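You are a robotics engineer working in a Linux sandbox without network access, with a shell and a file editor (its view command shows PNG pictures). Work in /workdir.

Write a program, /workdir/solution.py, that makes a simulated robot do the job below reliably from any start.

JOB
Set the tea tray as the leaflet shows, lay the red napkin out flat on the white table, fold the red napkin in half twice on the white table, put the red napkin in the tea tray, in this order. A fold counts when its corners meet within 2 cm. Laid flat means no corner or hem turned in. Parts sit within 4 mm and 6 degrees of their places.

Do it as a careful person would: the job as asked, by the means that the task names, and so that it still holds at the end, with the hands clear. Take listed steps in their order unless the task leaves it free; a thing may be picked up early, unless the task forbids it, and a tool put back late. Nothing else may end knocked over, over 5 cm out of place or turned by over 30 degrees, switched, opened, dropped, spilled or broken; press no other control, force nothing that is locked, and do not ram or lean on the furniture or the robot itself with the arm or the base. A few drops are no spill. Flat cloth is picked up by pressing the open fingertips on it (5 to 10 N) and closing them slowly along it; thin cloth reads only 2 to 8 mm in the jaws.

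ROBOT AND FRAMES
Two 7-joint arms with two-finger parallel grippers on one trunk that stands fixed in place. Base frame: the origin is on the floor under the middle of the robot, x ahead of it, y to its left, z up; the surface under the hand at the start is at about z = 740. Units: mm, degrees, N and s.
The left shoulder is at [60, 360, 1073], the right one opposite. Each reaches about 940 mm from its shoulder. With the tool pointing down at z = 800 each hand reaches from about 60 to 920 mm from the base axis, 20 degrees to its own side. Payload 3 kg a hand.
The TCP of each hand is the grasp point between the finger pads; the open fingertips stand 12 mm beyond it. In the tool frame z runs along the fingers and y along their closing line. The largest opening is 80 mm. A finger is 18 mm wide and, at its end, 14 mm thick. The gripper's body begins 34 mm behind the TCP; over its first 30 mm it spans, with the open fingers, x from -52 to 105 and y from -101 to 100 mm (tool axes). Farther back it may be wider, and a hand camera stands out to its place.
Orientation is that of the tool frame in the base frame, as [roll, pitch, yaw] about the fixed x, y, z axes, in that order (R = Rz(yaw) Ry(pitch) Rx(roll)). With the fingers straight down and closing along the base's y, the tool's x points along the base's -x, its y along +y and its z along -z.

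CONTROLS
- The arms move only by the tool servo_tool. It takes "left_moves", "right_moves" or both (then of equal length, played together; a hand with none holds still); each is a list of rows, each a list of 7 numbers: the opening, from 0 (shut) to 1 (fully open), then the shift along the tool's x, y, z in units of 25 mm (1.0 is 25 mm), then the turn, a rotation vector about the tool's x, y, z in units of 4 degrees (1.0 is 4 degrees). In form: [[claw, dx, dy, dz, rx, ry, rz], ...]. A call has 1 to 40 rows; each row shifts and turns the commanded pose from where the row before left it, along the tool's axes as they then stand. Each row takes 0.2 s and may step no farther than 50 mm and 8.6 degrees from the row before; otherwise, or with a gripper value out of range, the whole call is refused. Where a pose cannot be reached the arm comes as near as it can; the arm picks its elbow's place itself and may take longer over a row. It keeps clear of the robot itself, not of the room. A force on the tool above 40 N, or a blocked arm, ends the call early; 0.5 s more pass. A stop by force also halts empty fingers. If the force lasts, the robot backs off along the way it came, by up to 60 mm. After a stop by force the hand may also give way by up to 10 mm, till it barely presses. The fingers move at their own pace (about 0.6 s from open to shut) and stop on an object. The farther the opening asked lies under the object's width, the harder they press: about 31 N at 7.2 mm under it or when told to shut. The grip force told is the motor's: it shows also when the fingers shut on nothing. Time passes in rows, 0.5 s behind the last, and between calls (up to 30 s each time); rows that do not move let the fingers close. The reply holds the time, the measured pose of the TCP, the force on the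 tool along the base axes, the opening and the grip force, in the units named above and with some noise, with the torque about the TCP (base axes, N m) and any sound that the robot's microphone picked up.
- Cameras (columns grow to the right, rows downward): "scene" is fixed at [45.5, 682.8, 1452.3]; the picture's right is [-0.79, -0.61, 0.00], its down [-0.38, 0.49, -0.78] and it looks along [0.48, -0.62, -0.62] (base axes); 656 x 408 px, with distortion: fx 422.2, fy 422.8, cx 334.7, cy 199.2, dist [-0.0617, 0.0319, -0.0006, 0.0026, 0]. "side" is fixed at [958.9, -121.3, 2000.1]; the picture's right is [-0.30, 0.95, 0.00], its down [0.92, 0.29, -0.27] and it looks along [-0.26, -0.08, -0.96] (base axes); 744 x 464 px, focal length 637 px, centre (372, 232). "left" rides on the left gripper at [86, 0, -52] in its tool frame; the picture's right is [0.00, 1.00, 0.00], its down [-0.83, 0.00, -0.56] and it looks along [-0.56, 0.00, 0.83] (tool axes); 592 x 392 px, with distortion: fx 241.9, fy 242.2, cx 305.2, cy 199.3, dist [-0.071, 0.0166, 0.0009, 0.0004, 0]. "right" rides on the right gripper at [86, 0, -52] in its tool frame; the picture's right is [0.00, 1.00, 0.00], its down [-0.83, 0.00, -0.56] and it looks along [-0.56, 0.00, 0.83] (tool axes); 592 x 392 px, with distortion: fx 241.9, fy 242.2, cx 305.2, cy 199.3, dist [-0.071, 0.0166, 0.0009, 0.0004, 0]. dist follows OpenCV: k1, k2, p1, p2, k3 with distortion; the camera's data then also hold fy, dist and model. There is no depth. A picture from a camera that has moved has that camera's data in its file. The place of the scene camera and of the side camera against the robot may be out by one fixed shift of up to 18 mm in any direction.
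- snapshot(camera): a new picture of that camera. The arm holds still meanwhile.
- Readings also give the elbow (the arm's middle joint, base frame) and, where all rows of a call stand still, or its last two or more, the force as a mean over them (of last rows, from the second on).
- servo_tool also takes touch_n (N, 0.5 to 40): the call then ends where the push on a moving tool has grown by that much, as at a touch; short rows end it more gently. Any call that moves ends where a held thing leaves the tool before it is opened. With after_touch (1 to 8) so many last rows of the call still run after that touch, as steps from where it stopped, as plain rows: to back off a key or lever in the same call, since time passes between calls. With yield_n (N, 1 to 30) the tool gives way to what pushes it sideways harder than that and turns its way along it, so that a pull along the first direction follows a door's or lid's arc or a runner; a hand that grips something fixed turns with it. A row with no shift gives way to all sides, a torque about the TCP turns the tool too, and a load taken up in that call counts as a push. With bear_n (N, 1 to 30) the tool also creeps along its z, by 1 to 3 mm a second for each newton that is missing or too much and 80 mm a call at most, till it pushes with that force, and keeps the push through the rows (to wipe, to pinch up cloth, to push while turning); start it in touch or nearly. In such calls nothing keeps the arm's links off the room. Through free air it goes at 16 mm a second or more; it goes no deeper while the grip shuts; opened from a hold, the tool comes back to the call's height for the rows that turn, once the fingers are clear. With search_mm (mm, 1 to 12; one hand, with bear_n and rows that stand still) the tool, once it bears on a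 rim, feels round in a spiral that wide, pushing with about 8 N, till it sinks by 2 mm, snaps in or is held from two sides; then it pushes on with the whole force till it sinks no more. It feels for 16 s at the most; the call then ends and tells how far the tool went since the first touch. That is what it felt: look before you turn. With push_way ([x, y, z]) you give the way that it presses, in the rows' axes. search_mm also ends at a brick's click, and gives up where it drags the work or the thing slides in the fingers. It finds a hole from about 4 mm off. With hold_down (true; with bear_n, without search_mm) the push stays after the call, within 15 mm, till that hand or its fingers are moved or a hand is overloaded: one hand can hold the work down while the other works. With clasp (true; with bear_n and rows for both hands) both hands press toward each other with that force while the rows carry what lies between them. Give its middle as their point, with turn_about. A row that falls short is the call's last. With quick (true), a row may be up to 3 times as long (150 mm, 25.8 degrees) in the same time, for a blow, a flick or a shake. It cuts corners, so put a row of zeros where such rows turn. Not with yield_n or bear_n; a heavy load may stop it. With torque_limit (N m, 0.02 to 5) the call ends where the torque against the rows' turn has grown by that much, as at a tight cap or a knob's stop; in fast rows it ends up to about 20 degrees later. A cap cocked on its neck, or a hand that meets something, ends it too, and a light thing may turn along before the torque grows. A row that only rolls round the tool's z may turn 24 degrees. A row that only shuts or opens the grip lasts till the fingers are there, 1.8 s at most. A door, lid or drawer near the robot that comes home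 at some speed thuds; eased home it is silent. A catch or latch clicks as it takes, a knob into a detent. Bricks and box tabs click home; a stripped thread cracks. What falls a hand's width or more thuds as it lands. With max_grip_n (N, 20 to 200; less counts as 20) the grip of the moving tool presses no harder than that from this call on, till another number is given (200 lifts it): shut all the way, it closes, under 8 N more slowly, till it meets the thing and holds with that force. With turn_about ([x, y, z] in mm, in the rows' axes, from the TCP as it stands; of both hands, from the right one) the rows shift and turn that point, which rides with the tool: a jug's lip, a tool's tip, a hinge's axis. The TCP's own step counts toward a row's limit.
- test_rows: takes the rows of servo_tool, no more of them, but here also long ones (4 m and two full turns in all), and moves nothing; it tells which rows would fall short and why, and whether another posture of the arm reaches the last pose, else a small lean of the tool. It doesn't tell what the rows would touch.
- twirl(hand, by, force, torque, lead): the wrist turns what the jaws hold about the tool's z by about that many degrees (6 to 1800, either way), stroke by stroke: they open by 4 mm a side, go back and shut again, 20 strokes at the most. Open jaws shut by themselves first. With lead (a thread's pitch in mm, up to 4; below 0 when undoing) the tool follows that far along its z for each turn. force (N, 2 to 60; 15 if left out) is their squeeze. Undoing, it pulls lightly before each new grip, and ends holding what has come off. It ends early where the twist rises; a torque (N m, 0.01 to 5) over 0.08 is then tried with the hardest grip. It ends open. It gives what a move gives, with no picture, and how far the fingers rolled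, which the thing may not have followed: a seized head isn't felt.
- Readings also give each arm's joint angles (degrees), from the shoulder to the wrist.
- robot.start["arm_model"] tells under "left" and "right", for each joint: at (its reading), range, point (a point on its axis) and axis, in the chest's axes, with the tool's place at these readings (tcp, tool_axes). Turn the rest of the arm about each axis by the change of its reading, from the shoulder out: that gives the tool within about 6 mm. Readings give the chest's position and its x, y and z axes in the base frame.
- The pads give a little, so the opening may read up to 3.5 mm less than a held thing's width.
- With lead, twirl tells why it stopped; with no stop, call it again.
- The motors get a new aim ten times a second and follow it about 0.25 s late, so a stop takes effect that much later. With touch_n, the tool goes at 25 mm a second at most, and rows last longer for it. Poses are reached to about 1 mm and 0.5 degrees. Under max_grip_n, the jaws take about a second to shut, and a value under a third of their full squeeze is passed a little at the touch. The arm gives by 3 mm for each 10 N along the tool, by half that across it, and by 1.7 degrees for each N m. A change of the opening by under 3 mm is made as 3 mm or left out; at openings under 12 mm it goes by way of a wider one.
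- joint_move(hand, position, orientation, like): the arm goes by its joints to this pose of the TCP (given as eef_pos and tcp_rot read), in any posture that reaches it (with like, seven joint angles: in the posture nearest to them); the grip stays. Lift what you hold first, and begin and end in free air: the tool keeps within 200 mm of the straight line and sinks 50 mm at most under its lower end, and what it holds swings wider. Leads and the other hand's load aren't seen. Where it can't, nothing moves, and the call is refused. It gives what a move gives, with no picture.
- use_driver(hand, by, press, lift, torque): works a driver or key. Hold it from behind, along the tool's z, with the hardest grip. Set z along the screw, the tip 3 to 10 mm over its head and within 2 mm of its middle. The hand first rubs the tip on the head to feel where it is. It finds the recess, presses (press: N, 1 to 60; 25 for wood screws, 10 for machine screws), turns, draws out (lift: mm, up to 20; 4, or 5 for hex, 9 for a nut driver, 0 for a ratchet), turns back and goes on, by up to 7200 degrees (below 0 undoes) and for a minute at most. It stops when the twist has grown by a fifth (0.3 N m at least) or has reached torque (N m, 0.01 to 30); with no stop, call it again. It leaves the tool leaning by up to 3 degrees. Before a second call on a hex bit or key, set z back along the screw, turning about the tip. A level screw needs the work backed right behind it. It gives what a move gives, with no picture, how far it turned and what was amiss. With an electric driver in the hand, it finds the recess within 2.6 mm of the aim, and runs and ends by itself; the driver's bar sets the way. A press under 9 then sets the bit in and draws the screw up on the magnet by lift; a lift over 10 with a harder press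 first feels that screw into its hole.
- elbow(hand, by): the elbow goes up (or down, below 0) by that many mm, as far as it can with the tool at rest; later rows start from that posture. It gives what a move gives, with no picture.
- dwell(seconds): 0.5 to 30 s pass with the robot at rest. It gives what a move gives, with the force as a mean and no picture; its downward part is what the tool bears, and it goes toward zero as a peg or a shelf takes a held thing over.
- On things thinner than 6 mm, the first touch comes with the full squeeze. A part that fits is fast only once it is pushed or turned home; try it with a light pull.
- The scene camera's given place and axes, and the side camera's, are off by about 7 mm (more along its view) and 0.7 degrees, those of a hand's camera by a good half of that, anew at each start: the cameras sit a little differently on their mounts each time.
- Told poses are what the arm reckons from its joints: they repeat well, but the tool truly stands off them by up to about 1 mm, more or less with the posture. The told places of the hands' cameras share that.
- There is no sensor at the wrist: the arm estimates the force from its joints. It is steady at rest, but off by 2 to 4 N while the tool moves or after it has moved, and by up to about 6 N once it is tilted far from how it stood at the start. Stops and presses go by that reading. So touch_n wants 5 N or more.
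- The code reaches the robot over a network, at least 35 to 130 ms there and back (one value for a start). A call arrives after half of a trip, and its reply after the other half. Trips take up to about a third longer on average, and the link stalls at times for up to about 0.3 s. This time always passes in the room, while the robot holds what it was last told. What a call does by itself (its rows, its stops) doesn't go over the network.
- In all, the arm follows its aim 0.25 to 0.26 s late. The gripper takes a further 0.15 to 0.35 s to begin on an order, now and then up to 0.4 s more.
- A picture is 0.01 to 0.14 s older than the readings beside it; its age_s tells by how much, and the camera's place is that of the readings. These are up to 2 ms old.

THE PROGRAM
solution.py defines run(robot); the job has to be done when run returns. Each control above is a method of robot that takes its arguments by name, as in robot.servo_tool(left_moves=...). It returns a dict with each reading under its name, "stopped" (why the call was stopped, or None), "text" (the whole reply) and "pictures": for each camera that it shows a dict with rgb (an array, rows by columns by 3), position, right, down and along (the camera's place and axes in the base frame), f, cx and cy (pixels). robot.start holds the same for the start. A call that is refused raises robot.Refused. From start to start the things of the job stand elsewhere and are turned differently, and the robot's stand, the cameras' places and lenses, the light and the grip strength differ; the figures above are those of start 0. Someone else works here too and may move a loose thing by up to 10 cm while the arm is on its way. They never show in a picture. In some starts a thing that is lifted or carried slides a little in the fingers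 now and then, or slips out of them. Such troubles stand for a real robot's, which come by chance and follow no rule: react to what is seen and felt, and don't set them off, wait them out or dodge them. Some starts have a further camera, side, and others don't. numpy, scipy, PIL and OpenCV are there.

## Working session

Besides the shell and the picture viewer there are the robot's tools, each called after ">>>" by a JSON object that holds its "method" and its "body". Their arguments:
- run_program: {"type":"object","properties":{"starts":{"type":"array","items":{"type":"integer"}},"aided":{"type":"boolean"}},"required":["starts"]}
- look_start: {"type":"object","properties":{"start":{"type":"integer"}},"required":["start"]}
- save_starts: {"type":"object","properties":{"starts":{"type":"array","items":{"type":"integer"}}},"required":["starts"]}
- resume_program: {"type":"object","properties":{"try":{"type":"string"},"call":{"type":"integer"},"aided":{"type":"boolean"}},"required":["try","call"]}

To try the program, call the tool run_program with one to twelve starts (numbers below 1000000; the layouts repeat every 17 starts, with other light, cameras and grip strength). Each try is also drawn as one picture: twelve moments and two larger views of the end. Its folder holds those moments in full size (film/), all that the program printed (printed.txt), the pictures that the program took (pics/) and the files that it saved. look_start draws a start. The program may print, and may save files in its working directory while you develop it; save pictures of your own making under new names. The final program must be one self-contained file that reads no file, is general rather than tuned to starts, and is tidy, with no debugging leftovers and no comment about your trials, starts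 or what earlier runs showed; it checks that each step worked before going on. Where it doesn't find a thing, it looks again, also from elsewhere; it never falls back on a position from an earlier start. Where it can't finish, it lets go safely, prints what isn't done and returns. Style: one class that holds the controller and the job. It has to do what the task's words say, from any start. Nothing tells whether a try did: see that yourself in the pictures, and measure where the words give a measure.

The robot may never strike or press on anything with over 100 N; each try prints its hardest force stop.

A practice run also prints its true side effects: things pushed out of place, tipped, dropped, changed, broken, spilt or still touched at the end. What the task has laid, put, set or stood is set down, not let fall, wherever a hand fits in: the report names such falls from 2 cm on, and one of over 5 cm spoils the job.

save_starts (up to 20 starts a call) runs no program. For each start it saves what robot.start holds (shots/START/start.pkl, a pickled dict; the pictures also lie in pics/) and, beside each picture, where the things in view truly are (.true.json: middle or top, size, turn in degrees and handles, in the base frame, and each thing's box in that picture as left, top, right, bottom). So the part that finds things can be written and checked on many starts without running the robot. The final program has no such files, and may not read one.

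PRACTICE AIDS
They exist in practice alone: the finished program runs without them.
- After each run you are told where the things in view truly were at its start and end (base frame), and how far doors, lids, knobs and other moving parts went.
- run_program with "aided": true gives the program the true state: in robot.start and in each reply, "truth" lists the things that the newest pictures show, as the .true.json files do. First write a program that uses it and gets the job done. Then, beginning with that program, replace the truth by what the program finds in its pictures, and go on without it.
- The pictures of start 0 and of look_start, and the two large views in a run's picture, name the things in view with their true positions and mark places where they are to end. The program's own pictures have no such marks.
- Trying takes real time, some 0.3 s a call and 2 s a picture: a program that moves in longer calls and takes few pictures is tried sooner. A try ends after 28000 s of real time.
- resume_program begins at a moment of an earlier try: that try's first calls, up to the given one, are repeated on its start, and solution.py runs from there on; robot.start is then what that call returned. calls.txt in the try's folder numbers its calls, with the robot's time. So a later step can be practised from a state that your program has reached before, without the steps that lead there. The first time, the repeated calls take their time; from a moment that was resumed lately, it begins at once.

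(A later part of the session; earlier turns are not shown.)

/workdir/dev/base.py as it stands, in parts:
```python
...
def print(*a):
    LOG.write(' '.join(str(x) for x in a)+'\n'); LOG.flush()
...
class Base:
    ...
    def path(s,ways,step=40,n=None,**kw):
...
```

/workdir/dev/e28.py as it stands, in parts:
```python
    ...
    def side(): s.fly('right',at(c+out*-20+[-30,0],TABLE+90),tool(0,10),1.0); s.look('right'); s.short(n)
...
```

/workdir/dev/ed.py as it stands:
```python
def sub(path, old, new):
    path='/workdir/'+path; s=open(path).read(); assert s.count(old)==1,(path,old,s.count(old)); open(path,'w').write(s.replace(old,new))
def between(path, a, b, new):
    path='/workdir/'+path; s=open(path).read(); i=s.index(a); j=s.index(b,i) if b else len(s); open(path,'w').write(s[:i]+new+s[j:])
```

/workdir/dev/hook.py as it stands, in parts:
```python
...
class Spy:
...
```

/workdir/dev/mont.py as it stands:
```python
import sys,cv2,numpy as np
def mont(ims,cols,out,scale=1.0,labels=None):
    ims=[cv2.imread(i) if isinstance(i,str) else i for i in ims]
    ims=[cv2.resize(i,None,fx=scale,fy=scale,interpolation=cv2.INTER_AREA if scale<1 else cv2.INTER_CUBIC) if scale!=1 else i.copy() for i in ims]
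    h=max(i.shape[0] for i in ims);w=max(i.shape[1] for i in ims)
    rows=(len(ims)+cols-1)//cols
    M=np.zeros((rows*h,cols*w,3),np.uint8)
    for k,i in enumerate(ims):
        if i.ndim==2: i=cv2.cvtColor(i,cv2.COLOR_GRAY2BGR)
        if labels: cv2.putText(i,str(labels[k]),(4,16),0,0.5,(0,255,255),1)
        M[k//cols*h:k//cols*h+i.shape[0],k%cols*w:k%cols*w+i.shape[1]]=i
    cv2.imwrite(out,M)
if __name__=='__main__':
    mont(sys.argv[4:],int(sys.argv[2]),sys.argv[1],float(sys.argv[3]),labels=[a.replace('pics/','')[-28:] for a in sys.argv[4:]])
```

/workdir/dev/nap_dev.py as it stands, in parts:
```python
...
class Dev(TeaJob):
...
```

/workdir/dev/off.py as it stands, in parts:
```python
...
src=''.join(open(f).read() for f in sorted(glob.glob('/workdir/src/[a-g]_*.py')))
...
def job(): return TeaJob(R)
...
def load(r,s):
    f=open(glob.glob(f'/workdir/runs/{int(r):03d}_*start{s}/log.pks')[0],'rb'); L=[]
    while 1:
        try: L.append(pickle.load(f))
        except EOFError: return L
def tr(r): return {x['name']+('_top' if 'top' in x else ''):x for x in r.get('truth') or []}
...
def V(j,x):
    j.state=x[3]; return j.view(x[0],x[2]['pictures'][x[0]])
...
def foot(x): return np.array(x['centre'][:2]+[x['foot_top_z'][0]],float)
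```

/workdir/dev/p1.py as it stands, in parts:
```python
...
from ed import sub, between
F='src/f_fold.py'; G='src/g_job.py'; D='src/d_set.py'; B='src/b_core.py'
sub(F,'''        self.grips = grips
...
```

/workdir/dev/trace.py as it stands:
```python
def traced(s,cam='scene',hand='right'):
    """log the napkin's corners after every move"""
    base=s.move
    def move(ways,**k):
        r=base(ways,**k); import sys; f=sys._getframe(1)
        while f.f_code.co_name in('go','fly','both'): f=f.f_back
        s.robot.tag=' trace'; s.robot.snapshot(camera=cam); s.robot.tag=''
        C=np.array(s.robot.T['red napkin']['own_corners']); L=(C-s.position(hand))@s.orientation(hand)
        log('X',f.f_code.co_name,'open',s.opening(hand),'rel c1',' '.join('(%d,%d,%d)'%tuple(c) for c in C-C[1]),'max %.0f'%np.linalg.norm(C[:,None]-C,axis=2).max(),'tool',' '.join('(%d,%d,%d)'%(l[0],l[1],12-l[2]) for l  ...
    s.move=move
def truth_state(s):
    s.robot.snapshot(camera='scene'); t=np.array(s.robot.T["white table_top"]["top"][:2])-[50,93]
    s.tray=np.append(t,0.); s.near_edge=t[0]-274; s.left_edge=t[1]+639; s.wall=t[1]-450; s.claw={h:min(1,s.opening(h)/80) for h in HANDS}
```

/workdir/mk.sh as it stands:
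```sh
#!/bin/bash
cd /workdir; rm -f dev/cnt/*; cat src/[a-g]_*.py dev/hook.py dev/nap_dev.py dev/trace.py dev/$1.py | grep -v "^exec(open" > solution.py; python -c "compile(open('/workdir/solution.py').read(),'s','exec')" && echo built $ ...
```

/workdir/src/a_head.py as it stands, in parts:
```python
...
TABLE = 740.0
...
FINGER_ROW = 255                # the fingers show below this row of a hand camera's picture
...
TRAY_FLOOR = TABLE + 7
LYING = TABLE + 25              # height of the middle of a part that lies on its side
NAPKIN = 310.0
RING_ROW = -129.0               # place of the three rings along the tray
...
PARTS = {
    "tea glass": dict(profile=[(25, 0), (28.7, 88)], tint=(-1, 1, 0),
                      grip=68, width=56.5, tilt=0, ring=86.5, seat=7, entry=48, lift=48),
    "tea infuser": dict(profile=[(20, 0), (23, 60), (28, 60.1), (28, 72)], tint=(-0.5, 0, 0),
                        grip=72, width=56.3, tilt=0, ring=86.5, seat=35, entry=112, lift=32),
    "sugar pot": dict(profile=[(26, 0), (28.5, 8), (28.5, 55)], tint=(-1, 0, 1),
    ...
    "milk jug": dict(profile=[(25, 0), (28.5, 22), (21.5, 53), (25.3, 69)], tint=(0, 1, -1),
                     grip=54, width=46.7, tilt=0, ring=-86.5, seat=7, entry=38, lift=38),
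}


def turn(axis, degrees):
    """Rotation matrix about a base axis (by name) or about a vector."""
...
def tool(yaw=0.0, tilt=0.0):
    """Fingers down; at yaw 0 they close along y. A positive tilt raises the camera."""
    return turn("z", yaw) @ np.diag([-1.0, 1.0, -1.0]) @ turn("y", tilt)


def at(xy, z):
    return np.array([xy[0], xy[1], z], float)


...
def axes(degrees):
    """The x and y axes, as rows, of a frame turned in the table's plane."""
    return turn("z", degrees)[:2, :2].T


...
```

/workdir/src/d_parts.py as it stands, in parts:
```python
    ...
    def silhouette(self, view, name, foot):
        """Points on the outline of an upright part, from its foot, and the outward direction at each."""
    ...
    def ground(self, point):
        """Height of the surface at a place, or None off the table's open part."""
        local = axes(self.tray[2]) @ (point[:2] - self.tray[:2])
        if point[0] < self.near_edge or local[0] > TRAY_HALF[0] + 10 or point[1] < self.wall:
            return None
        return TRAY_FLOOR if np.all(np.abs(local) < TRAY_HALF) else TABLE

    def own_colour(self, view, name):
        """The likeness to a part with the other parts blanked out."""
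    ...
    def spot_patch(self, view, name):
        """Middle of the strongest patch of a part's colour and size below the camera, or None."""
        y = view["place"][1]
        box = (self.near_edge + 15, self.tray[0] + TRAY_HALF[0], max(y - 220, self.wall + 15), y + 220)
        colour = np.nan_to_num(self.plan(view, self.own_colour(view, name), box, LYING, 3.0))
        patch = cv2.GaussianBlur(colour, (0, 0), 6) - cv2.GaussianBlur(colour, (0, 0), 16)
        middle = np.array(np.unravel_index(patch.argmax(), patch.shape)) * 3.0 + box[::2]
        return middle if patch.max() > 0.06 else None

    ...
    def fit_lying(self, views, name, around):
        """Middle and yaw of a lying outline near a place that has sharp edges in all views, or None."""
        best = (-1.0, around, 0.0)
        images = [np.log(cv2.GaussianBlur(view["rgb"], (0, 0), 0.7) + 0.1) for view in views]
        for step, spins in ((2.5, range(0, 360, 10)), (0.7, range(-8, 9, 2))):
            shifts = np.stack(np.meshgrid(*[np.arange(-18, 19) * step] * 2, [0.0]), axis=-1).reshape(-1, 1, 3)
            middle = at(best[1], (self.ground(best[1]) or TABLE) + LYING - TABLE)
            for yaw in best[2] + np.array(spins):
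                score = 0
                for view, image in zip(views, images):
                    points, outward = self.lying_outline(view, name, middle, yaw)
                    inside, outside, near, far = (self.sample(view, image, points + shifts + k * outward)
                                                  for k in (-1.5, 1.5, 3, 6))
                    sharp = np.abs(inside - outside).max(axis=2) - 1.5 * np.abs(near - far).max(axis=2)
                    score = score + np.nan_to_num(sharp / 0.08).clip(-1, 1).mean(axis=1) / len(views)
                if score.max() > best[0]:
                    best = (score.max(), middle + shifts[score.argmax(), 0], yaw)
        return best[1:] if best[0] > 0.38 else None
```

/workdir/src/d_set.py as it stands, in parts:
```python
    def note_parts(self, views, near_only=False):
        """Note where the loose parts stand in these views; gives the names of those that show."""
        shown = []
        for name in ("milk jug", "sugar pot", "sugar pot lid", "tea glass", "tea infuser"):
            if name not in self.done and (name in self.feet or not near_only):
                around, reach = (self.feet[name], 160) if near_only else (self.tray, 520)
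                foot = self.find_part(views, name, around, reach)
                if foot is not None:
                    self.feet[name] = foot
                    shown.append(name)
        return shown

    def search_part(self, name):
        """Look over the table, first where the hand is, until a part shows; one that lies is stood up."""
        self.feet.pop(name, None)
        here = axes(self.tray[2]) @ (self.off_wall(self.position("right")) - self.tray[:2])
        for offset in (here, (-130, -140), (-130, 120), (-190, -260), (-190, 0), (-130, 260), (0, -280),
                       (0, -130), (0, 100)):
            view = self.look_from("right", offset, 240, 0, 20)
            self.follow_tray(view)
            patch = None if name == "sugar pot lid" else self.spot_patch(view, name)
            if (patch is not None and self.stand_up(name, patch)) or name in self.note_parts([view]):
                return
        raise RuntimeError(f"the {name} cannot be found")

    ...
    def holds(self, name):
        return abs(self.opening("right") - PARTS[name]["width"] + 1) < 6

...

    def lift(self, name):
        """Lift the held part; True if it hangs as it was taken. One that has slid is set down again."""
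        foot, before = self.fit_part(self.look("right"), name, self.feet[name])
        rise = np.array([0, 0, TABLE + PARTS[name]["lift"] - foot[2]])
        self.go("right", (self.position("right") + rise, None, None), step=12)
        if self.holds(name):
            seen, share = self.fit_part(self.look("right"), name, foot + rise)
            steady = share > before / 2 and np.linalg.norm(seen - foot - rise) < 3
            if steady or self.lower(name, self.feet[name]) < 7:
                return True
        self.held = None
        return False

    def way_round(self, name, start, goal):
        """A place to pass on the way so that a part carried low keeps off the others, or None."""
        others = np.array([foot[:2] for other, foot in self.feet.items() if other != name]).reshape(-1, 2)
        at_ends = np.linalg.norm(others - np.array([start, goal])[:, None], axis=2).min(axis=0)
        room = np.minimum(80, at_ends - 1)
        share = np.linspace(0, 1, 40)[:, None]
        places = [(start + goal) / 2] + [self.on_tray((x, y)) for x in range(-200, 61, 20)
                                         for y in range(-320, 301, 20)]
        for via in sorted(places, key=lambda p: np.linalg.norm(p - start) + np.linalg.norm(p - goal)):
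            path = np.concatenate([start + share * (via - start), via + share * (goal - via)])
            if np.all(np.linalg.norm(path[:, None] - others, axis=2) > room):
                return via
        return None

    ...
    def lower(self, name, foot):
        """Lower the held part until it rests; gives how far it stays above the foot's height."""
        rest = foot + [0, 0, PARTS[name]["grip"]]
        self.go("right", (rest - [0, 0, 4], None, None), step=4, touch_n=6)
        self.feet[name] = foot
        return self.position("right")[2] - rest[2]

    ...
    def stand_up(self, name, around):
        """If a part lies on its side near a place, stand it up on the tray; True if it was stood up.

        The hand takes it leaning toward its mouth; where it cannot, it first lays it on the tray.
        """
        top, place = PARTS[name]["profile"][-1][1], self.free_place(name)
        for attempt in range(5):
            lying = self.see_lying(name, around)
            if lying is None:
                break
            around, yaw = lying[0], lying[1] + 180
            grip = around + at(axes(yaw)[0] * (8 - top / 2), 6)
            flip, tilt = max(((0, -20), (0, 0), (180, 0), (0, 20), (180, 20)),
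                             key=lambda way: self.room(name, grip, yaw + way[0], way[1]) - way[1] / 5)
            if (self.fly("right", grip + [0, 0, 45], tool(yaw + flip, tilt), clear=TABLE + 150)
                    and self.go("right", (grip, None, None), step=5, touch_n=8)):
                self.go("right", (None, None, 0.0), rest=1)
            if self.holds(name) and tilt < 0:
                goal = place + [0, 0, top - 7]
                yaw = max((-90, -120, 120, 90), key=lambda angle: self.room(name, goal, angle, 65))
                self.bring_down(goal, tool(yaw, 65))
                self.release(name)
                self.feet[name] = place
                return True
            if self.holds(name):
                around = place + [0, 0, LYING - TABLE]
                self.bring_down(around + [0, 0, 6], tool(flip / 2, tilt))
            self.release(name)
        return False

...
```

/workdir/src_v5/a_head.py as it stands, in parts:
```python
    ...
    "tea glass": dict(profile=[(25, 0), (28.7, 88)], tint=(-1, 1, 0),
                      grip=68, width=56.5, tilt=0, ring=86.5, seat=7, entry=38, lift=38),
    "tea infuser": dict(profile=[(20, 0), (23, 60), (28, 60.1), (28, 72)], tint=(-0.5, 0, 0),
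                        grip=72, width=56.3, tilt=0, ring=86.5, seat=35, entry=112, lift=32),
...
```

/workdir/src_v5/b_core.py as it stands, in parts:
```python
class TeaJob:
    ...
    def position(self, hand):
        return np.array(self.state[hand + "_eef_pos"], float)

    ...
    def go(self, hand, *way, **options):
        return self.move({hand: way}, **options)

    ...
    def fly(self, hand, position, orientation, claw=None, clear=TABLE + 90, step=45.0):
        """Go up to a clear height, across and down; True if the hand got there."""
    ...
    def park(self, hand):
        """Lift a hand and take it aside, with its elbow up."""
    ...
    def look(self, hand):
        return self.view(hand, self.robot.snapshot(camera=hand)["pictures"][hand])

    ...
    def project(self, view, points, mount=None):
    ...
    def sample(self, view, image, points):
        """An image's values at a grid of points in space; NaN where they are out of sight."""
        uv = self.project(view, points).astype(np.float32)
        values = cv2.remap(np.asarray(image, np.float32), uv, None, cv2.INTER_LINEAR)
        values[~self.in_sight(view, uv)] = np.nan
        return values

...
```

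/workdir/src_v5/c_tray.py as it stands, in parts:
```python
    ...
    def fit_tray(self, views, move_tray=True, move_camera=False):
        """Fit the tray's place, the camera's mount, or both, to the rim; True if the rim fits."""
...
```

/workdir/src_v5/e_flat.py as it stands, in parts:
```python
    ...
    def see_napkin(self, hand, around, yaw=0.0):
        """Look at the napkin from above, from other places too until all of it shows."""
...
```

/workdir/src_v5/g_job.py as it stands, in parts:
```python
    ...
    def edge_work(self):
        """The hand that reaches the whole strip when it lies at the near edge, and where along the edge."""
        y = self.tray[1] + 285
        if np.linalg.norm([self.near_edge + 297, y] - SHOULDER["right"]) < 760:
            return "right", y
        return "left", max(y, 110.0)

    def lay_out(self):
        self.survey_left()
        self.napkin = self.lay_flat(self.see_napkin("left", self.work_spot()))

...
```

```bash
cd /workdir && python3 - <<'E'
import sys; sys.path.insert(0,'dev')
from ed import *
sub('src/a_head.py','ring=86.5, seat=7, entry=48, lift=48),\n    "tea infuser"','ring=86.5, seat=7, entry=38, lift=38),\n    "tea infuser"')
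E
cat dev/off.py; cat dev/ly4.py | head -40; python3 dev/pk.py 122_513 3 0.8 11,12,13,42,43,44 100,500,0,280
```

```text
"""offline access to the job class"""
import glob,pickle,numpy as np,cv2,sys
sys.path.insert(0,'/workdir/dev')
from mont import mont
src=''.join(open(f).read() for f in sorted(glob.glob('/workdir/src/[a-g]_*.py')))
exec(compile(src,'src','exec'),globals())
class R: start={}
def job(): return TeaJob(R)
def old(s): return pickle.load(open(f'/workdir/runs/006_start{s}/log.pkl','rb'))
def load(r,s):
    f=open(glob.glob(f'/workdir/runs/{int(r):03d}_*start{s}/log.pks')[0],'rb'); L=[]
    while 1:
        try: L.append(pickle.load(f))
        except EOFError: return L
def tr(r): return {x['name']+('_top' if 'top' in x else ''):x for x in r.get('truth') or []}
def show(v): return np.clip(v['rgb'][:,:,::-1]*220,0,255).astype(np.uint8).copy()
OLD=(17,18,19,20,24,26,28,31)
np.set_printoptions(precision=1,suppress=True,linewidth=200)
def V(j,x):
    j.state=x[3]; return j.view(x[0],x[2]['pictures'][x[0]])
_C={}
def cal(s):
    L=old(s); j=job(); T={}
    for x in L[:9]: T.update(tr(x[2]))
    j.tray=np.array(T['tea tray']['centre'][:2]+[0.]); g=lambda tag:[V(j,x) for x in L if x[1]==tag and x[0]=='right']
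    j.fit_tray(g('survey')+g('over')+g('tray'),True,True); return j,L,T
def foot(x): return np.array(x['centre'][:2]+[x['foot_top_z'][0]],float)
from off import *
import time
name='tea infuser'
def sets():
    for s in (245,208,413,44,221,57):
        L=load(115,s); D=pickle.load(open(glob.glob(f'/workdir/runs/115_start{s}/state_*.pk')[0],'rb')); j=job(); j.__dict__.update(D)
        I=[i for i,x in enumerate(L) if x[1].endswith('over') and 'hover' not in x[1]]
        for r,i in enumerate(I):
            T={}
            for x in L[:i+4]: T.update(tr(x[2]))
            yield f'{s}/{r}',j,V(j,L[i]),[V(j,x) for x in L[i+1:i+4]],np.array(T[name]['centre'])
def draw(j,v,b,size=110):
    im=show(v); uv=j.project(v,j.lying_outline(v,name,b[1],b[2])[0]); c=uv.mean(0).astype(int)
    im=cv2.resize(cv2.copyMakeBorder(im,200,200,200,200,0)[c[1]+130:c[1]+270,c[0]+130:c[0]+270],None,fx=1.5,fy=1.5)
    for p in uv: cv2.circle(im,tuple(((p-c+70.5)*1.5).astype(int)),1,(0,0,255),-1)
    return im
if __name__=='__main__':
    ims=[];lab=[]
    for tag,j,o,VV,c in sets():
        t=time.time(); b=j.fit_lying(VV,name,c[:2]+[8,-8]); t=time.time()-t; n=j.fit_lying(VV,name,c[:2]+[0,90]); n2=j.fit_lying(VV,name,c[:2]+[45,0])
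        print(tag,'%.2f'%b[0],b[1]-c,b[2],'neg %.2f %.2f'%(n[0],n2[0]),n2[1]-c,'%.1fs'%t); ims.append(draw(j,VV[1],b)); lab.append(tag)
    mont(ims,6,'/workdir/v/a.png',1,lab)
6
```

View /workdir/v/a.png

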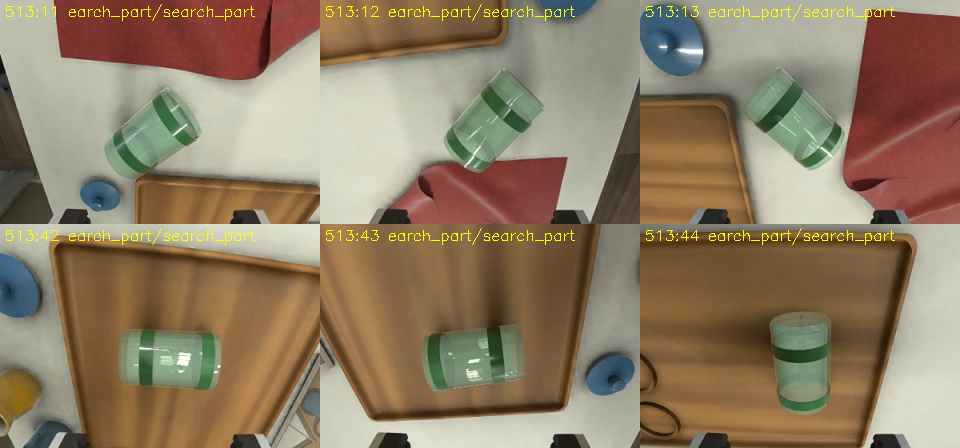

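```bash
cd /workdir && cat > dev/ly5.py <<'E'
from off import *
import off,time
def prep(r,s):
    L=load(r,s); j=job(); T={}
    for x in L[:6]: T.update(tr(x[2]))
    j.tray=np.array(T['tea tray']['centre'][:2]+[0.]); j.near_edge=j.tray[0]-274; j.wall=j.tray[1]-450
    V(j,L[0]); j.fit_tray([V(j,x) for x in L[1:6]],True,True); return j,L
if __name__=='__main__':
  name='tea glass'
  src2=off.src.replace('return best[1:] if best[0] > 0.38 else None','return best')
  for H,prof in ((25,None),(28,None),(28,[(27,0),(28.7,88)])):
    exec(compile(src2,'s','exec'),off.__dict__); off.LYING=740+H
    if prof: off.PARTS[name]['profile']=prof
    for s,I in ((513,(11,42,45)),(208,(11,))):
        j,L=prep(122,s)
        for i in I:
            T={}
            for x in L[:i+3]: T.update(tr(x[2]))
            c=np.array(T[name]['centre']); VV=[V(j,x) for x in L[i:i+3]]; b=j.fit_lying(VV,name,c[:2]+[8,-8])
            ends=[np.nanmean([j.sample(v,v['rgb'][...,0],(b[1]+at(axes(b[2])[0]*k*d,28))[None,None]) for v in VV for d in (33,35,37)]) for k in (1,-1)]
            print(H,prof,s,i,'%.2f'%b[0],b[1]-c,b[2],np.array(ends)*100)
E
cd dev && python3 ly5.py; cat > sl.py <<'E'
from ly5 import *
def steady(j,name,a,b,foot,shift=0):
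    uv=j.project(a,foot+j.silhouette(a,name,foot)[0])
    x0,y0=np.maximum(uv.min(0)-4,30).astype(int); x1,y1=np.minimum(uv.max(0)+4,[560,FINGER_ROW-20]).astype(int)
    A,B=[cv2.GaussianBlur(v['rgb'],(0,0),1)-cv2.GaussianBlur(v['rgb'],(0,0),3) for v in (a,b)]
    B=np.roll(B,-shift,0)
    m=cv2.matchTemplate(B[y0-30:y1+10,x0-6:x1+6],A[y0:y1,x0:x1],cv2.TM_CCORR_NORMED)
    k=np.unravel_index(m.argmax(),m.shape); return '%.2f(%d,%d) at0 %.2f far %.2f'%(m.max(),k[0]-30,k[1]-6,m[28:33,4:9].max(),m[:24].max()),(x0,y0,x1,y1)
for s in (513,231,413,208,245,44):
    j,L=prep(122,s); T={}
    for i,x in enumerate(L[:-1]):
        T.update(tr(x[2]))
        if x[1].startswith('lift') and L[i+1][1].startswith('lift'):
            p=np.array(x[3]['right_eef_pos']); name=min(PARTS,key=lambda n:np.linalg.norm(np.array(T[n]['centre'])-p) if n in T else 1e9)
            print(s,name,*steady(j,name,V(j,x),V(j,L[i+1]),foot(T[name])))
E
python3 sl.py
```

```text
25 None 513 11 0.34 [19.1 18.1 -3. ] 222.0 [65.6 90.4]
25 None 513 42 0.60 [ 0.5 -0.1 -3. ] 4.0 [32.2 61.2]
25 None 513 45 0.59 [ -0.2 -16.2  -3. ] 90.0 [68.6 67.8]
25 None 208 11 0.28 [-36.4  12.3  -3. ] 342.0 [62.7 68.9]
28 None 513 11 0.69 [0.1 0.6 0. ] 44.0 [65.1 63.3]
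28 None 513 42 0.86 [-0.9  0.9  0. ] 4.0 [31.6 60.3]
28 None 513 45 0.86 [0.5 0.2 0. ] 90.0 [30.5 60.9]
28 None 208 11 0.60 [-0.2 -0.5  0. ] 340.0 [36.8 63.3]
28 [(27, 0), (28.7, 88)] 513 11 0.75 [-0.8  2.1  0. ] 46.0 [68.5 63.2]
28 [(27, 0), (28.7, 88)] 513 42 0.97 [-0.9 -0.5  0. ] 2.0 [30.1 60.3]
28 [(27, 0), (28.7, 88)] 513 45 0.97 [-0.9  0.9  0. ] 90.0 [57.1 60.5]
28 [(27, 0), (28.7, 88)] 208 11 0.84 [ 1.2 -0.5  0. ] 338.0 [37.5 63.1]
513 tea glass 0.59(0,0) at0 0.59 far 0.05 (np.int64(206), np.int64(163), np.int64(384), np.int64(235))
513 tea glass 0.80(0,0) at0 0.80 far 0.25 (np.int64(209), np.int64(165), np.int64(385), np.int64(235))
513 tea infuser 0.43(-4,0) at0 0.37 far 0.38 (np.int64(221), np.int64(165), np.int64(371), np.int64(235))
513 tea infuser 0.62(0,0) at0 0.62 far 0.24 (np.int64(224), np.int64(167), np.int64(371), np.int64(235))
513 tea infuser 0.62(0,0) at0 0.62 far 0.24 (np.int64(224), np.int64(167), np.int64(372), np.int64(235))
513 tea infuser 0.65(0,0) at0 0.65 far 0.24 (np.int64(223), np.int64(165), np.int64(371), np.int64(235))
513 tea infuser 0.68(0,0) at0 0.68 far 0.25 (np.int64(225), np.int64(167), np.int64(373), np.int64(235))
513 tea infuser 0.64(0,0) at0 0.64 far 0.25 (np.int64(222), np.int64(168), np.int64(371), np.int64(235))
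231 tea glass 0.75(0,0) at0 0.75 far 0.13 (np.int64(206), np.int64(172), np.int64(394), np.int64(235))
231 tea infuser 0.62(0,0) at0 0.62 far 0.41 (np.int64(222), np.int64(174), np.int64(375), np.int64(235))
231 sugar pot 0.29(5,1) at0 0.19 far 0.16 (np.int64(213), np.int64(186), np.int64(384), np.int64(235))
231 sugar pot lid 0.33(-1,-6) at0 0.33 far 0.14 (np.int64(229), np.int64(219), np.int64(368), np.int64(235))
231 milk jug 0.63(0,0) at0 0.63 far 0.07 (np.int64(218), np.int64(184), np.int64(378), np.int64(235))
413 tea glass 0.74(0,0) at0 0.74 far 0.12 (np.int64(195), np.int64(172), np.int64(390), np.int64(235))
413 tea infuser 0.47(-4,0) at0 0.41 far 0.42 (np.int64(217), np.int64(173), np.int64(375), np.int64(235))
413 sugar pot 0.18(6,-2) at0 -0.05 far 0.08 (np.int64(206), np.int64(186), np.int64(382), np.int64(235))
413 sugar pot lid 0.20(8,-3) at0 0.01 far 0.17 (np.int64(227), np.int64(218), np.int64(369), np.int64(235))
413 milk jug 0.23(-2,0) at0 0.23 far 0.15 (np.int64(212), np.int64(183), np.int64(375), np.int64(235))
208 tea glass 0.76(0,0) at0 0.76 far 0.11 (np.int64(217), np.int64(168), np.int64(391), np.int64(235))
208 tea glass 0.82(0,0) at0 0.82 far 0.25 (np.int64(218), np.int64(171), np.int64(391), np.int64(235))
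208 tea infuser 0.37(0,-6) at0 0.29 far 0.21 (np.int64(231), np.int64(171), np.int64(376), np.int64(235))
208 tea infuser 0.61(0,0) at0 0.61 far 0.24 (np.int64(233), np.int64(172), np.int64(377), np.int64(235))
208 tea infuser 0.64(0,0) at0 0.64 far 0.22 (np.int64(233), np.int64(171), np.int64(378), np.int64(235))
208 tea infuser 0.61(0,0) at0 0.61 far 0.24 (np.int64(231), np.int64(173), np.int64(375), np.int64(235))
208 tea infuser 0.62(0,0) at0 0.62 far 0.23 (np.int64(232), np.int64(172), np.int64(377), np.int64(235))
208 tea infuser 0.62(0,0) at0 0.62 far 0.23 (np.int64(231), np.int64(171), np.int64(376), np.int64(235))
208 tea infuser 0.62(0,0) at0 0.62 far 0.24 (np.int64(233), np.int64(171), np.int64(379), np.int64(235))
245 tea glass 0.55(0,0) at0 0.55 far 0.10 (np.int64(210), np.int64(158), np.int64(423), np.int64(235))
245 tea infuser 0.22(2,-6) at0 0.18 far 0.20 (np.int64(229), np.int64(165), np.int64(397), np.int64(235))
245 sugar pot 0.31(5,5) at0 0.01 far 0.19 (np.int64(218), np.int64(171), np.int64(410), np.int64(235))
245 sugar pot lid 0.26(-29,-1) at0 0.06 far 0.26 (np.int64(239), np.int64(210), np.int64(388), np.int64(235))
245 milk jug 0.58(0,0) at0 0.58 far 0.06 (np.int64(225), np.int64(172), np.int64(401), np.int64(235))
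44 tea glass 0.68(0,0) at0 0.68 far 0.12 (np.int64(230), np.int64(159), np.int64(408), np.int64(235))
44 tea infuser 0.37(-1,0) at0 0.37 far 0.33 (np.int64(244), np.int64(164), np.int64(392), np.int64(235))
44 sugar pot 0.32(6,4) at0 0.04 far 0.28 (np.int64(236), np.int64(173), np.int64(399), np.int64(235))
44 sugar pot lid 0.30(-5,0) at0 0.01 far 0.14 (np.int64(248), np.int64(200), np.int64(381), np.int64(235))
44 milk jug 0.27(-5,0) at0 0.25 far 0.24 (np.int64(243), np.int64(170), np.int64(394), np.int64(235))
```

```bash
cd /workdir && python3 - <<'E'
import sys; sys.path.insert(0,'dev')
from ed import *
sub('src/a_head.py','LYING = TABLE + 25              # height of the middle of a part that lies on its side\n','')
sub('src/a_head.py','''ring=-86.5, seat=7, entry=38, lift=38),
}
''','''ring=-86.5, seat=7, entry=38, lift=38),
}
# Height of a part's middle when it lies on its side.
LYING = {"tea glass": 28, "tea infuser": 25, "sugar pot": 28.5, "milk jug": 27}
''')
sub('src/d_parts.py','self.own_colour(view, name), box, LYING, 3.0))','self.own_colour(view, name), box, TABLE + LYING[name], 3.0))')
sub('src/d_parts.py','(self.ground(best[1]) or TABLE) + LYING - TABLE)','(self.ground(best[1]) or TABLE) + LYING[name])')
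sub('src/d_parts.py','''        return best[1:] if best[0] > 0.38 else None
''','''        score, middle, yaw = best
        if name == "tea glass":
            yaw = min((yaw, yaw + 180), key=lambda way: self.mouth_band(views, middle, way))
        return (middle, yaw) if score > 0.38 else None

    def mouth_band(self, views, middle, yaw):
        """How light the lying glass is where the dark band at its mouth would be."""
        spots = np.stack(np.meshgrid([32, 35, 38], [-14, -7, 0, 7, 14]), axis=-1) @ axes(yaw)
        points = middle + np.insert(spots, 2, 27, axis=2)
        return np.median(np.nan_to_num([self.sample(view, view["rgb"][..., 0], points) for view in views]))
''')
sub('src/d_parts.py','patch = None if name == "sugar pot lid" else self.spot_patch(view, name)','patch = self.spot_patch(view, name) if name in LYING else None')
sub('src/d_set.py','place + [0, 0, LYING - TABLE]','place + [0, 0, LYING[name]]')
s=open('src/d_set.py').read()
a=s.index('    def lift(self, name):'); b=s.index('    def way_round(self')
s=s[:a]+'''    def between_fingers(self):
        """The fine detail of the right camera's picture where a held part shows."""
        view = self.look("right")
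        light, column = view["rgb"].mean(axis=2), int(view["centre"][0])
        detail = cv2.GaussianBlur(light, (0, 0), 1) - cv2.GaussianBlur(light, (0, 0), 3)
        return detail[FINGER_ROW - 85:FINGER_ROW - 20, column - 70:column + 70].ravel()

    def lift(self, name):
        """Lift the held part; True if it still hangs well in the jaws.

        The tall glass can slide till it would catch the tray's rim; if it looks changed, it is felt down.
        """
        before = self.between_fingers() if name == "tea glass" else None
        height = TABLE + PARTS[name]["lift"] + PARTS[name]["grip"]
        self.go("right", (at(self.position("right"), height), None, None), step=12)
        if self.holds(name) and (before is None or np.corrcoef(before, self.between_fingers())[0, 1] > 0.3
                                 or self.lower(name, self.feet[name]) < 7):
            return True
        self.held = None
        return False

'''+s[b:]
open('src/d_set.py','w').write(s)
E
cd dev; cat > ly6.py <<'E'
from ly5 import *
name='tea glass'
for s,I in ((513,(11,42,45)),(208,(11,))):
    j,L=prep(122,s)
    for i in I:
        T={}
        for x in L[:i+3]: T.update(tr(x[2]))
        c=np.array(T[name]['centre']); VV=[V(j,x) for x in L[i:i+3]]; b=j.fit_lying(VV,name,c[:2]+[8,-8])
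        print(s,i,b[0]-c,b[1],[round(float(j.mouth_band(VV,b[0],b[1]+k)),2) for k in (0,180)])
for s in (513,231,413,208,245,44):
    j,L=prep(122,s)
    i=next(i for i,x in enumerate(L) if x[1].startswith('lift')); D=[]
    for k in (i,i+1):
        j.look=lambda h:V(j,L[k]); D.append(j.between_fingers())
    print(s,'%.2f'%np.corrcoef(*D)[0,1],['%.2f'%np.corrcoef(D[0],np.roll(D[1],-140*n))[0,1] for n in (1,2,4,8,16,24)])
E
python3 ly6.py; cat ../src/[a-g]_*.py | awk 'length>110{print FNR": "$0}'
```

```text
513 11 [0.1 0.6 0. ] 44.0 [0.38, 0.62]
513 42 [-0.9  0.9  0. ] 4.0 [0.3, 0.6]
513 45 [0.5 0.2 0. ] 90.0 [0.27, 0.6]
208 11 [-0.2 -0.5  0. ] 340.0 [0.31, 0.61]Traceback (most recent call last):
  File "<stdin>", line 25, in <module>
  File "/workdir/dev/ed.py", line 2, in sub
    path='/workdir/'+path; s=open(path).read(); assert s.count(old)==1,(path,old,s.count(old)); open(path,'w').write(s.replace(old,new))
                                                       ^^^^^^^^^^^^^^^
AssertionError: ('/workdir/src/d_parts.py', 'patch = None if name == "sugar pot lid" else self.spot_patch(view, name)', 0)
Traceback (most recent call last):
  File "/workdir/dev/ly6.py", line 14, in <module>
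    j.look=lambda h:V(j,L[k]); D.append(j.between_fingers())
                                        ^^^^^^^^^^^^^^^^^
AttributeError: 'TeaJob' object has no attribute 'between_fingers'
```

```bash
cd /workdir && grep -n 'sugar pot lid" else' src/*.py | cut -c1-60; python3 - <<'E'
import sys,glob; sys.path.insert(0,'dev')
from ed import *
old='patch = None if name == "sugar pot lid" else self.spot_patch(view, name)'
f=[f for f in glob.glob('src/*.py') if old in open(f).read()][0]
sub(f,old,'patch = self.spot_patch(view, name) if name in LYING else None')
sub('src/d_set.py','place + [0, 0, LYING - TABLE]','place + [0, 0, LYING[name]]')
s=open('src/d_set.py').read()
a=s.index('    def lift(self, name):'); b=s.index('    def way_round(self')
s=s[:a]+'''    def between_fingers(self):
        """The fine detail of the right camera's picture where a held part shows."""
        view = self.look("right")
        light, column = view["rgb"].mean(axis=2), int(view["centre"][0])
        detail = cv2.GaussianBlur(light, (0, 0), 1) - cv2.GaussianBlur(light, (0, 0), 3)
        return detail[FINGER_ROW - 85:FINGER_ROW - 20, column - 70:column + 70].ravel()

    def lift(self, name):
        """Lift the held part; True if it still hangs well in the jaws.

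        The tall glass can slide till it would catch the tray's rim; if it looks changed, it is felt down.
        """
        before = self.between_fingers() if name == "tea glass" else None
        height = TABLE + PARTS[name]["lift"] + PARTS[name]["grip"]
        self.go("right", (at(self.position("right"), height), None, None), step=12)
        if self.holds(name) and (before is None or np.corrcoef(before, self.between_fingers())[0, 1] > 0.3
                                 or self.lower(name, self.feet[name]) < 7):
            return True
        self.held = None
        return False

'''+s[b:]
open('src/d_set.py','w').write(s)
E
cd dev; python3 ly6.py; cat ../src/[a-g]_*.py | awk 'length>110{print FNR": "$0}'; grep -n "LYING" ../src/*.py | cut -c1-170
```

```text
src/d_set.py:22:            patch = None if name == "sugar p
513 11 [0.1 0.6 0. ] 44.0 [0.38, 0.62]
513 42 [-0.9  0.9  0. ] 4.0 [0.3, 0.6]
513 45 [0.5 0.2 0. ] 90.0 [0.27, 0.6]
208 11 [-0.2 -0.5  0. ] 340.0 [0.31, 0.61]
513 0.78 ['0.70', '0.47', '0.01', '-0.13', '0.03', '0.05']
231 0.81 ['0.69', '0.39', '-0.15', '-0.10', '-0.22', '0.04']
413 0.82 ['0.74', '0.50', '-0.04', '-0.10', '-0.25', '0.04']
208 0.79 ['0.72', '0.50', '0.02', '-0.11', '-0.01', '0.06']
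245 0.82 ['0.73', '0.49', '-0.05', '-0.13', '-0.24', '0.05']
44 0.78 ['0.71', '0.51', '0.06', '-0.14', '-0.05', '0.07']
../src/a_head.py:43:LYING = {"tea glass": 28, "tea infuser": 25, "sugar pot": 28.5, "milk jug": 27}
../src/d_parts.py:107:        colour = np.nan_to_num(self.plan(view, self.own_colour(view, name), box, TABLE + LYING[name], 3.0))
../src/d_parts.py:133:            middle = at(best[1], (self.ground(best[1]) or TABLE) + LYING[name])
../src/d_set.py:22:            patch = self.spot_patch(view, name) if name in LYING else None
../src/d_set.py:240:                around = place + [0, 0, LYING[name]]
```

```bash
cd /workdir && cat > dev/e57.py <<'E'
def closeups(s,hand,n):
    c=n['corners'][2]
    for yaw,tilt,h,back in ((0,0,60,0),(45,35,60,30),(90,0,60,0),(45,0,40,10),(-135,0,50,0),(-135,-15,40,20)):
        if s.fly(hand,at(c-axes(yaw)[0]*back*-1,TABLE+h),tool(yaw,tilt),1.0): s.robot.tag=' close'; s.look(hand); s.robot.tag=''
def run(robot):
    s=Dev(Spy(robot)); truth_state(s)
    hand,y=s.edge_work()
    s.napkin=s.see_napkin(hand,np.array(s.robot.T['red napkin']['centre'][:2],float))
    closeups(s,hand,s.napkin); s.park('right')
    try: s.lay_out()
    except RuntimeError as e: print('FAIL',e)
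    print(''.join(l[:52]+'\n' for l in open('log.txt') if l[0] in 'N'))
E
./mk.sh e57
```

```text
built e57
```

>>> {"method": "resume_program", "body": {"try": "118_start517", "call": 201, "aided": true}}

```text
start 517: the program ran to its end; ended at 868 s after 214 calls; force stops 0; side effects: none; picture: runs/123_start517/film.png
truly, at the start (base frame, mm): tea glass middle [322.0, 116.0, 784.0], turned -125.0 degrees; tea infuser middle [422.0, -413.0, 776.0], turned 170.0 degrees; sugar pot middle [342.0, -216.0, 768.0], turned 89.0 degrees; sugar pot lid middle [290.0, 19.0, 756.0], turned -133.0 degrees; milk jug middle [325.0, -80.0, 774.0], turned 97.0 degrees; red napkin middle [442.0, 328.0, 744.0], its own corners [[479.0, 292.0, 741.0], [579.0, 487.0, 741.0], [405.0, 302.0, 741.0], [301.0, 179.0, 741.0]], 70% lying open; white table top [575.0, -17.0, 740.0], turned 90.0 degrees; tea tray top [525.0, -62.0, 747.0], turned -90.0 degrees; leaflet middle [782.0, -232.0, 873.0], turned -88.0 degrees; tea tray middle [525.0, -110.0, 750.0], turned -90.0 degrees; pizza box lid flap middle [458.0, 640.0, 741.0], turned to 0.0 degrees (shut 90.0, open 0.0)
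truly, at the end (base frame, mm): tea glass middle [611.0, -238.0, 791.0], turned -125.0 degrees; tea infuser middle [611.0, -238.0, 811.0], turned 170.0 degrees; sugar pot middle [526.0, -238.0, 775.0], turned 0.0 degrees; sugar pot lid middle [525.0, -238.0, 811.0], turned -88.0 degrees; milk jug middle [438.0, -239.0, 781.0], turned 97.0 degrees; red napkin middle [447.0, 357.0, 742.0], its own corners [[543.0, 417.0, 742.0], [542.0, 413.0, 742.0], [533.0, 404.0, 744.0], [534.0, 412.0, 741.0]], 27% lying open; white table top [575.0, -17.0, 740.0], turned 90.0 degrees; tea tray top [525.0, -62.0, 747.0], turned -90.0 degrees
truly, parts that move: pizza box lid flap turns from 90 (shut) to 0 (open) degrees: 0 at the start, 0 to 0 on the way, 0 at the end; pizza box right lid wing turns from 90 (shut) to 0 (open) degrees: 0 at the start, 0 to 0 on the way, 0 at the end; pizza box lid turns from 90 (shut) to 0 (open) degrees: 0 at the start, 0 to 0 on the way, 0 at the end; pizza box left lid wing turns from 90 (shut) to 0 (open) degrees: 0 at the start, 0 to 0 on the way, 0 at the end; pizza box back wall turns from 90 (shut) to 0 (open) degrees: -0 at the start, -0 to -0 on the way, -0 at the end; pizza box right back ear turns from 90 (shut) to 0 (open) degrees: 0 at the start, 0 to 0 on the way, 0 at the end; pizza box left back ear turns from 90 (shut) to 0 (open) degrees: 0 at the start, 0 to 0 on the way, 0 at the end
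FAIL the napkin does not lie flat
N c[-55. 278.] yaw -0.5 size [162. 160.] gap 9 | [56
N c[-49. 286.] yaw 0.0 size [168. 162.] gap 9 | [561
N c[-67. 434.] yaw -1.0 size [168. 164.] gap 9 | [54
N c[-63. 391.] yaw -5.0 size [161. 163.] gap 8 | [54
N c[-81. 398.] yaw 6.0 size [174. 168.] gap 13 | [52
N c[-82. 400.] yaw 5.0 size [175. 169.] gap 14 | [52
N c[-82. 400.] yaw 5.5 size [175. 170.] gap 15 | [52
N c[-82. 400.] yaw 5.0 size [175. 169.] gap 14 | [52
N c[-75. 391.] yaw -6.0 size [161. 171.] gap 10 | [5
N c[-81. 393.] yaw -3.0 size [163. 162.] gap 6 | [53
N c[-98. 354.] yaw 14.0 size [164. 164.] gap 6 | [48
N c[-86. 409.] yaw 0.0 size [162. 162.] gap 4 | [520
N c[-56. 410.] yaw 0.5 size [163. 162.] gap 7 | [547
N c[-42. 445.] yaw 20.5 size [163. 164.] gap 7 | [53
N c[-49. 421.] yaw 0.0 size [162. 160.] gap 6 | [555
N c[-54. 377.] yaw 5.5 size [162. 165.] gap 6 | [543
N c[-59. 378.] yaw 7.5 size [166. 163.] gap 6 | [538
N c[-76. 404.] yaw -4.0 size [165. 161.] gap 6 | [53
N c[-74. 450.] yaw -6.0 size [165. 161.] gap 6 | [54
N c[-69. 393.] yaw 0.5 size [164. 161.] gap 6 | [539
N c[-65. 392.] yaw -4.0 size [161. 171.] gap 12 | [5
N c[-73. 392.] yaw -2.5 size [164. 164.] gap 8 | [53
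N c[-93. 400.] yaw 10.0 size [177. 166.] gap 16 | [5
N c[-97. 402.] yaw 6.5 size [178. 167.] gap 13 | [50
N c[-104.  445.] yaw 5.0 size [179. 171.] gap 16 | [
N c[-58. 390.] yaw 6.5 size [178. 171.] gap 19 | [54
N c[-49. 356.] yaw -10.0 size [166. 160.] gap 7 | [5
N c[-61. 433.] yaw 0.0 size [165. 160.] gap 6 | [548
N c[-76. 402.] yaw 13.5 size [166. 161.] gap 6 | [51
N c[-62. 394.] yaw 0.0 size [164. 160.] gap 6 | [546
N c[-63. 433.] yaw -1.5 size [166. 161.] gap 6 | [54
N c[-54. 457.] yaw 13.5 size [167. 161.] gap 7 | [53
N c[-70. 433.] yaw -0.5 size [165. 161.] gap 7 | [53
N c[-68. 388.] yaw -3.0 size [165. 161.] gap 6 | [54
N c[-85. 352.] yaw 13.5 size [166. 161.] gap 6 | [50
N c[-64. 394.] yaw -0.5 size [165. 159.] gap 6 | [54
N c[-63. 427.] yaw 0.0 size [164. 162.] gap 6 | [544
N c[-49. 466.] yaw 20.5 size [167. 162.] gap 6 | [52
N c[-74. 431.] yaw 0.0 size [165. 160.] gap 6 | [533
N c[-73. 387.] yaw -0.5 size [164. 161.] gap 6 | [53
N c[-67. 433.] yaw -0.5 size [165. 161.] gap 6 | [54
N c[-80. 469.] yaw -13.0 size [166. 161.] gap 7 | [5
```

```bash
cd /workdir && ls src dev && cat src/[a-g]_*.py > solution.py && wc -l solution.py && awk 'length>110' solution.py | head && python3 -c "import solution; print('ok')" && cp solution.py dev/clean_v4.py && rm -rf src_v6 && cp -r src src_v6
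```

```text
dev:
after.py
all.py
base.py
c.py
calib.py
cam.py
clean_v1.py
clean_v2.py
clean_v3.py
cnt
col.py
e1.py
e10.py
e11.py
e12.py
e13.py
e14.py
e15.py
e16.py
e17.py
e18.py
e19.py
e2.py
e20.py
e21.py
e22.py
e23.py
e24.py
e25.py
e26.py
e27.py
e28.py
e29.py
e3.py
e30.py
e31.py
e32.py
e33.py
e34.py
e35.py
e36.py
e37.py
e38.py
e39.py
e4.py
e40.py
e41.py
e42.py
e43.py
e44.py
e45.py
e46.py
e47.py
e48.py
e49.py
e5.py
e50.py
e51.py
e53.py
e54.py
e55.py
e56.py
e57.py
e6.py
e7.py
e8.py
e9.py
ed.py
edge1.py
f2.py
f3.py
flip.py
g.sh
hook.py
jaw.py
jaw2.py
ly.py
ly2.py
ly3.py
ly4.py
ly5.py
ly6.py
mid.py
mont.py
nap_dev.py
off.py
ov.py
p1.py
pk.py
pp.py
prof.py
ring.py
sk.py
sl.py
slides.py
slips.py
st.py
stretch.py
t1.py
t104.py
t2.py
t3.py
t4.py
t5.py
t6.py
tfind.py
tg.py
thov.pk
thov.py
tl.py
top.py
tr.py
trace.py
vw.py

src:
a_head.py
b_core.py
c_tray.py
d_parts.py
d_set.py
e_flat.py
f_fold.py
g_job.py
1263 solution.py
ok
```

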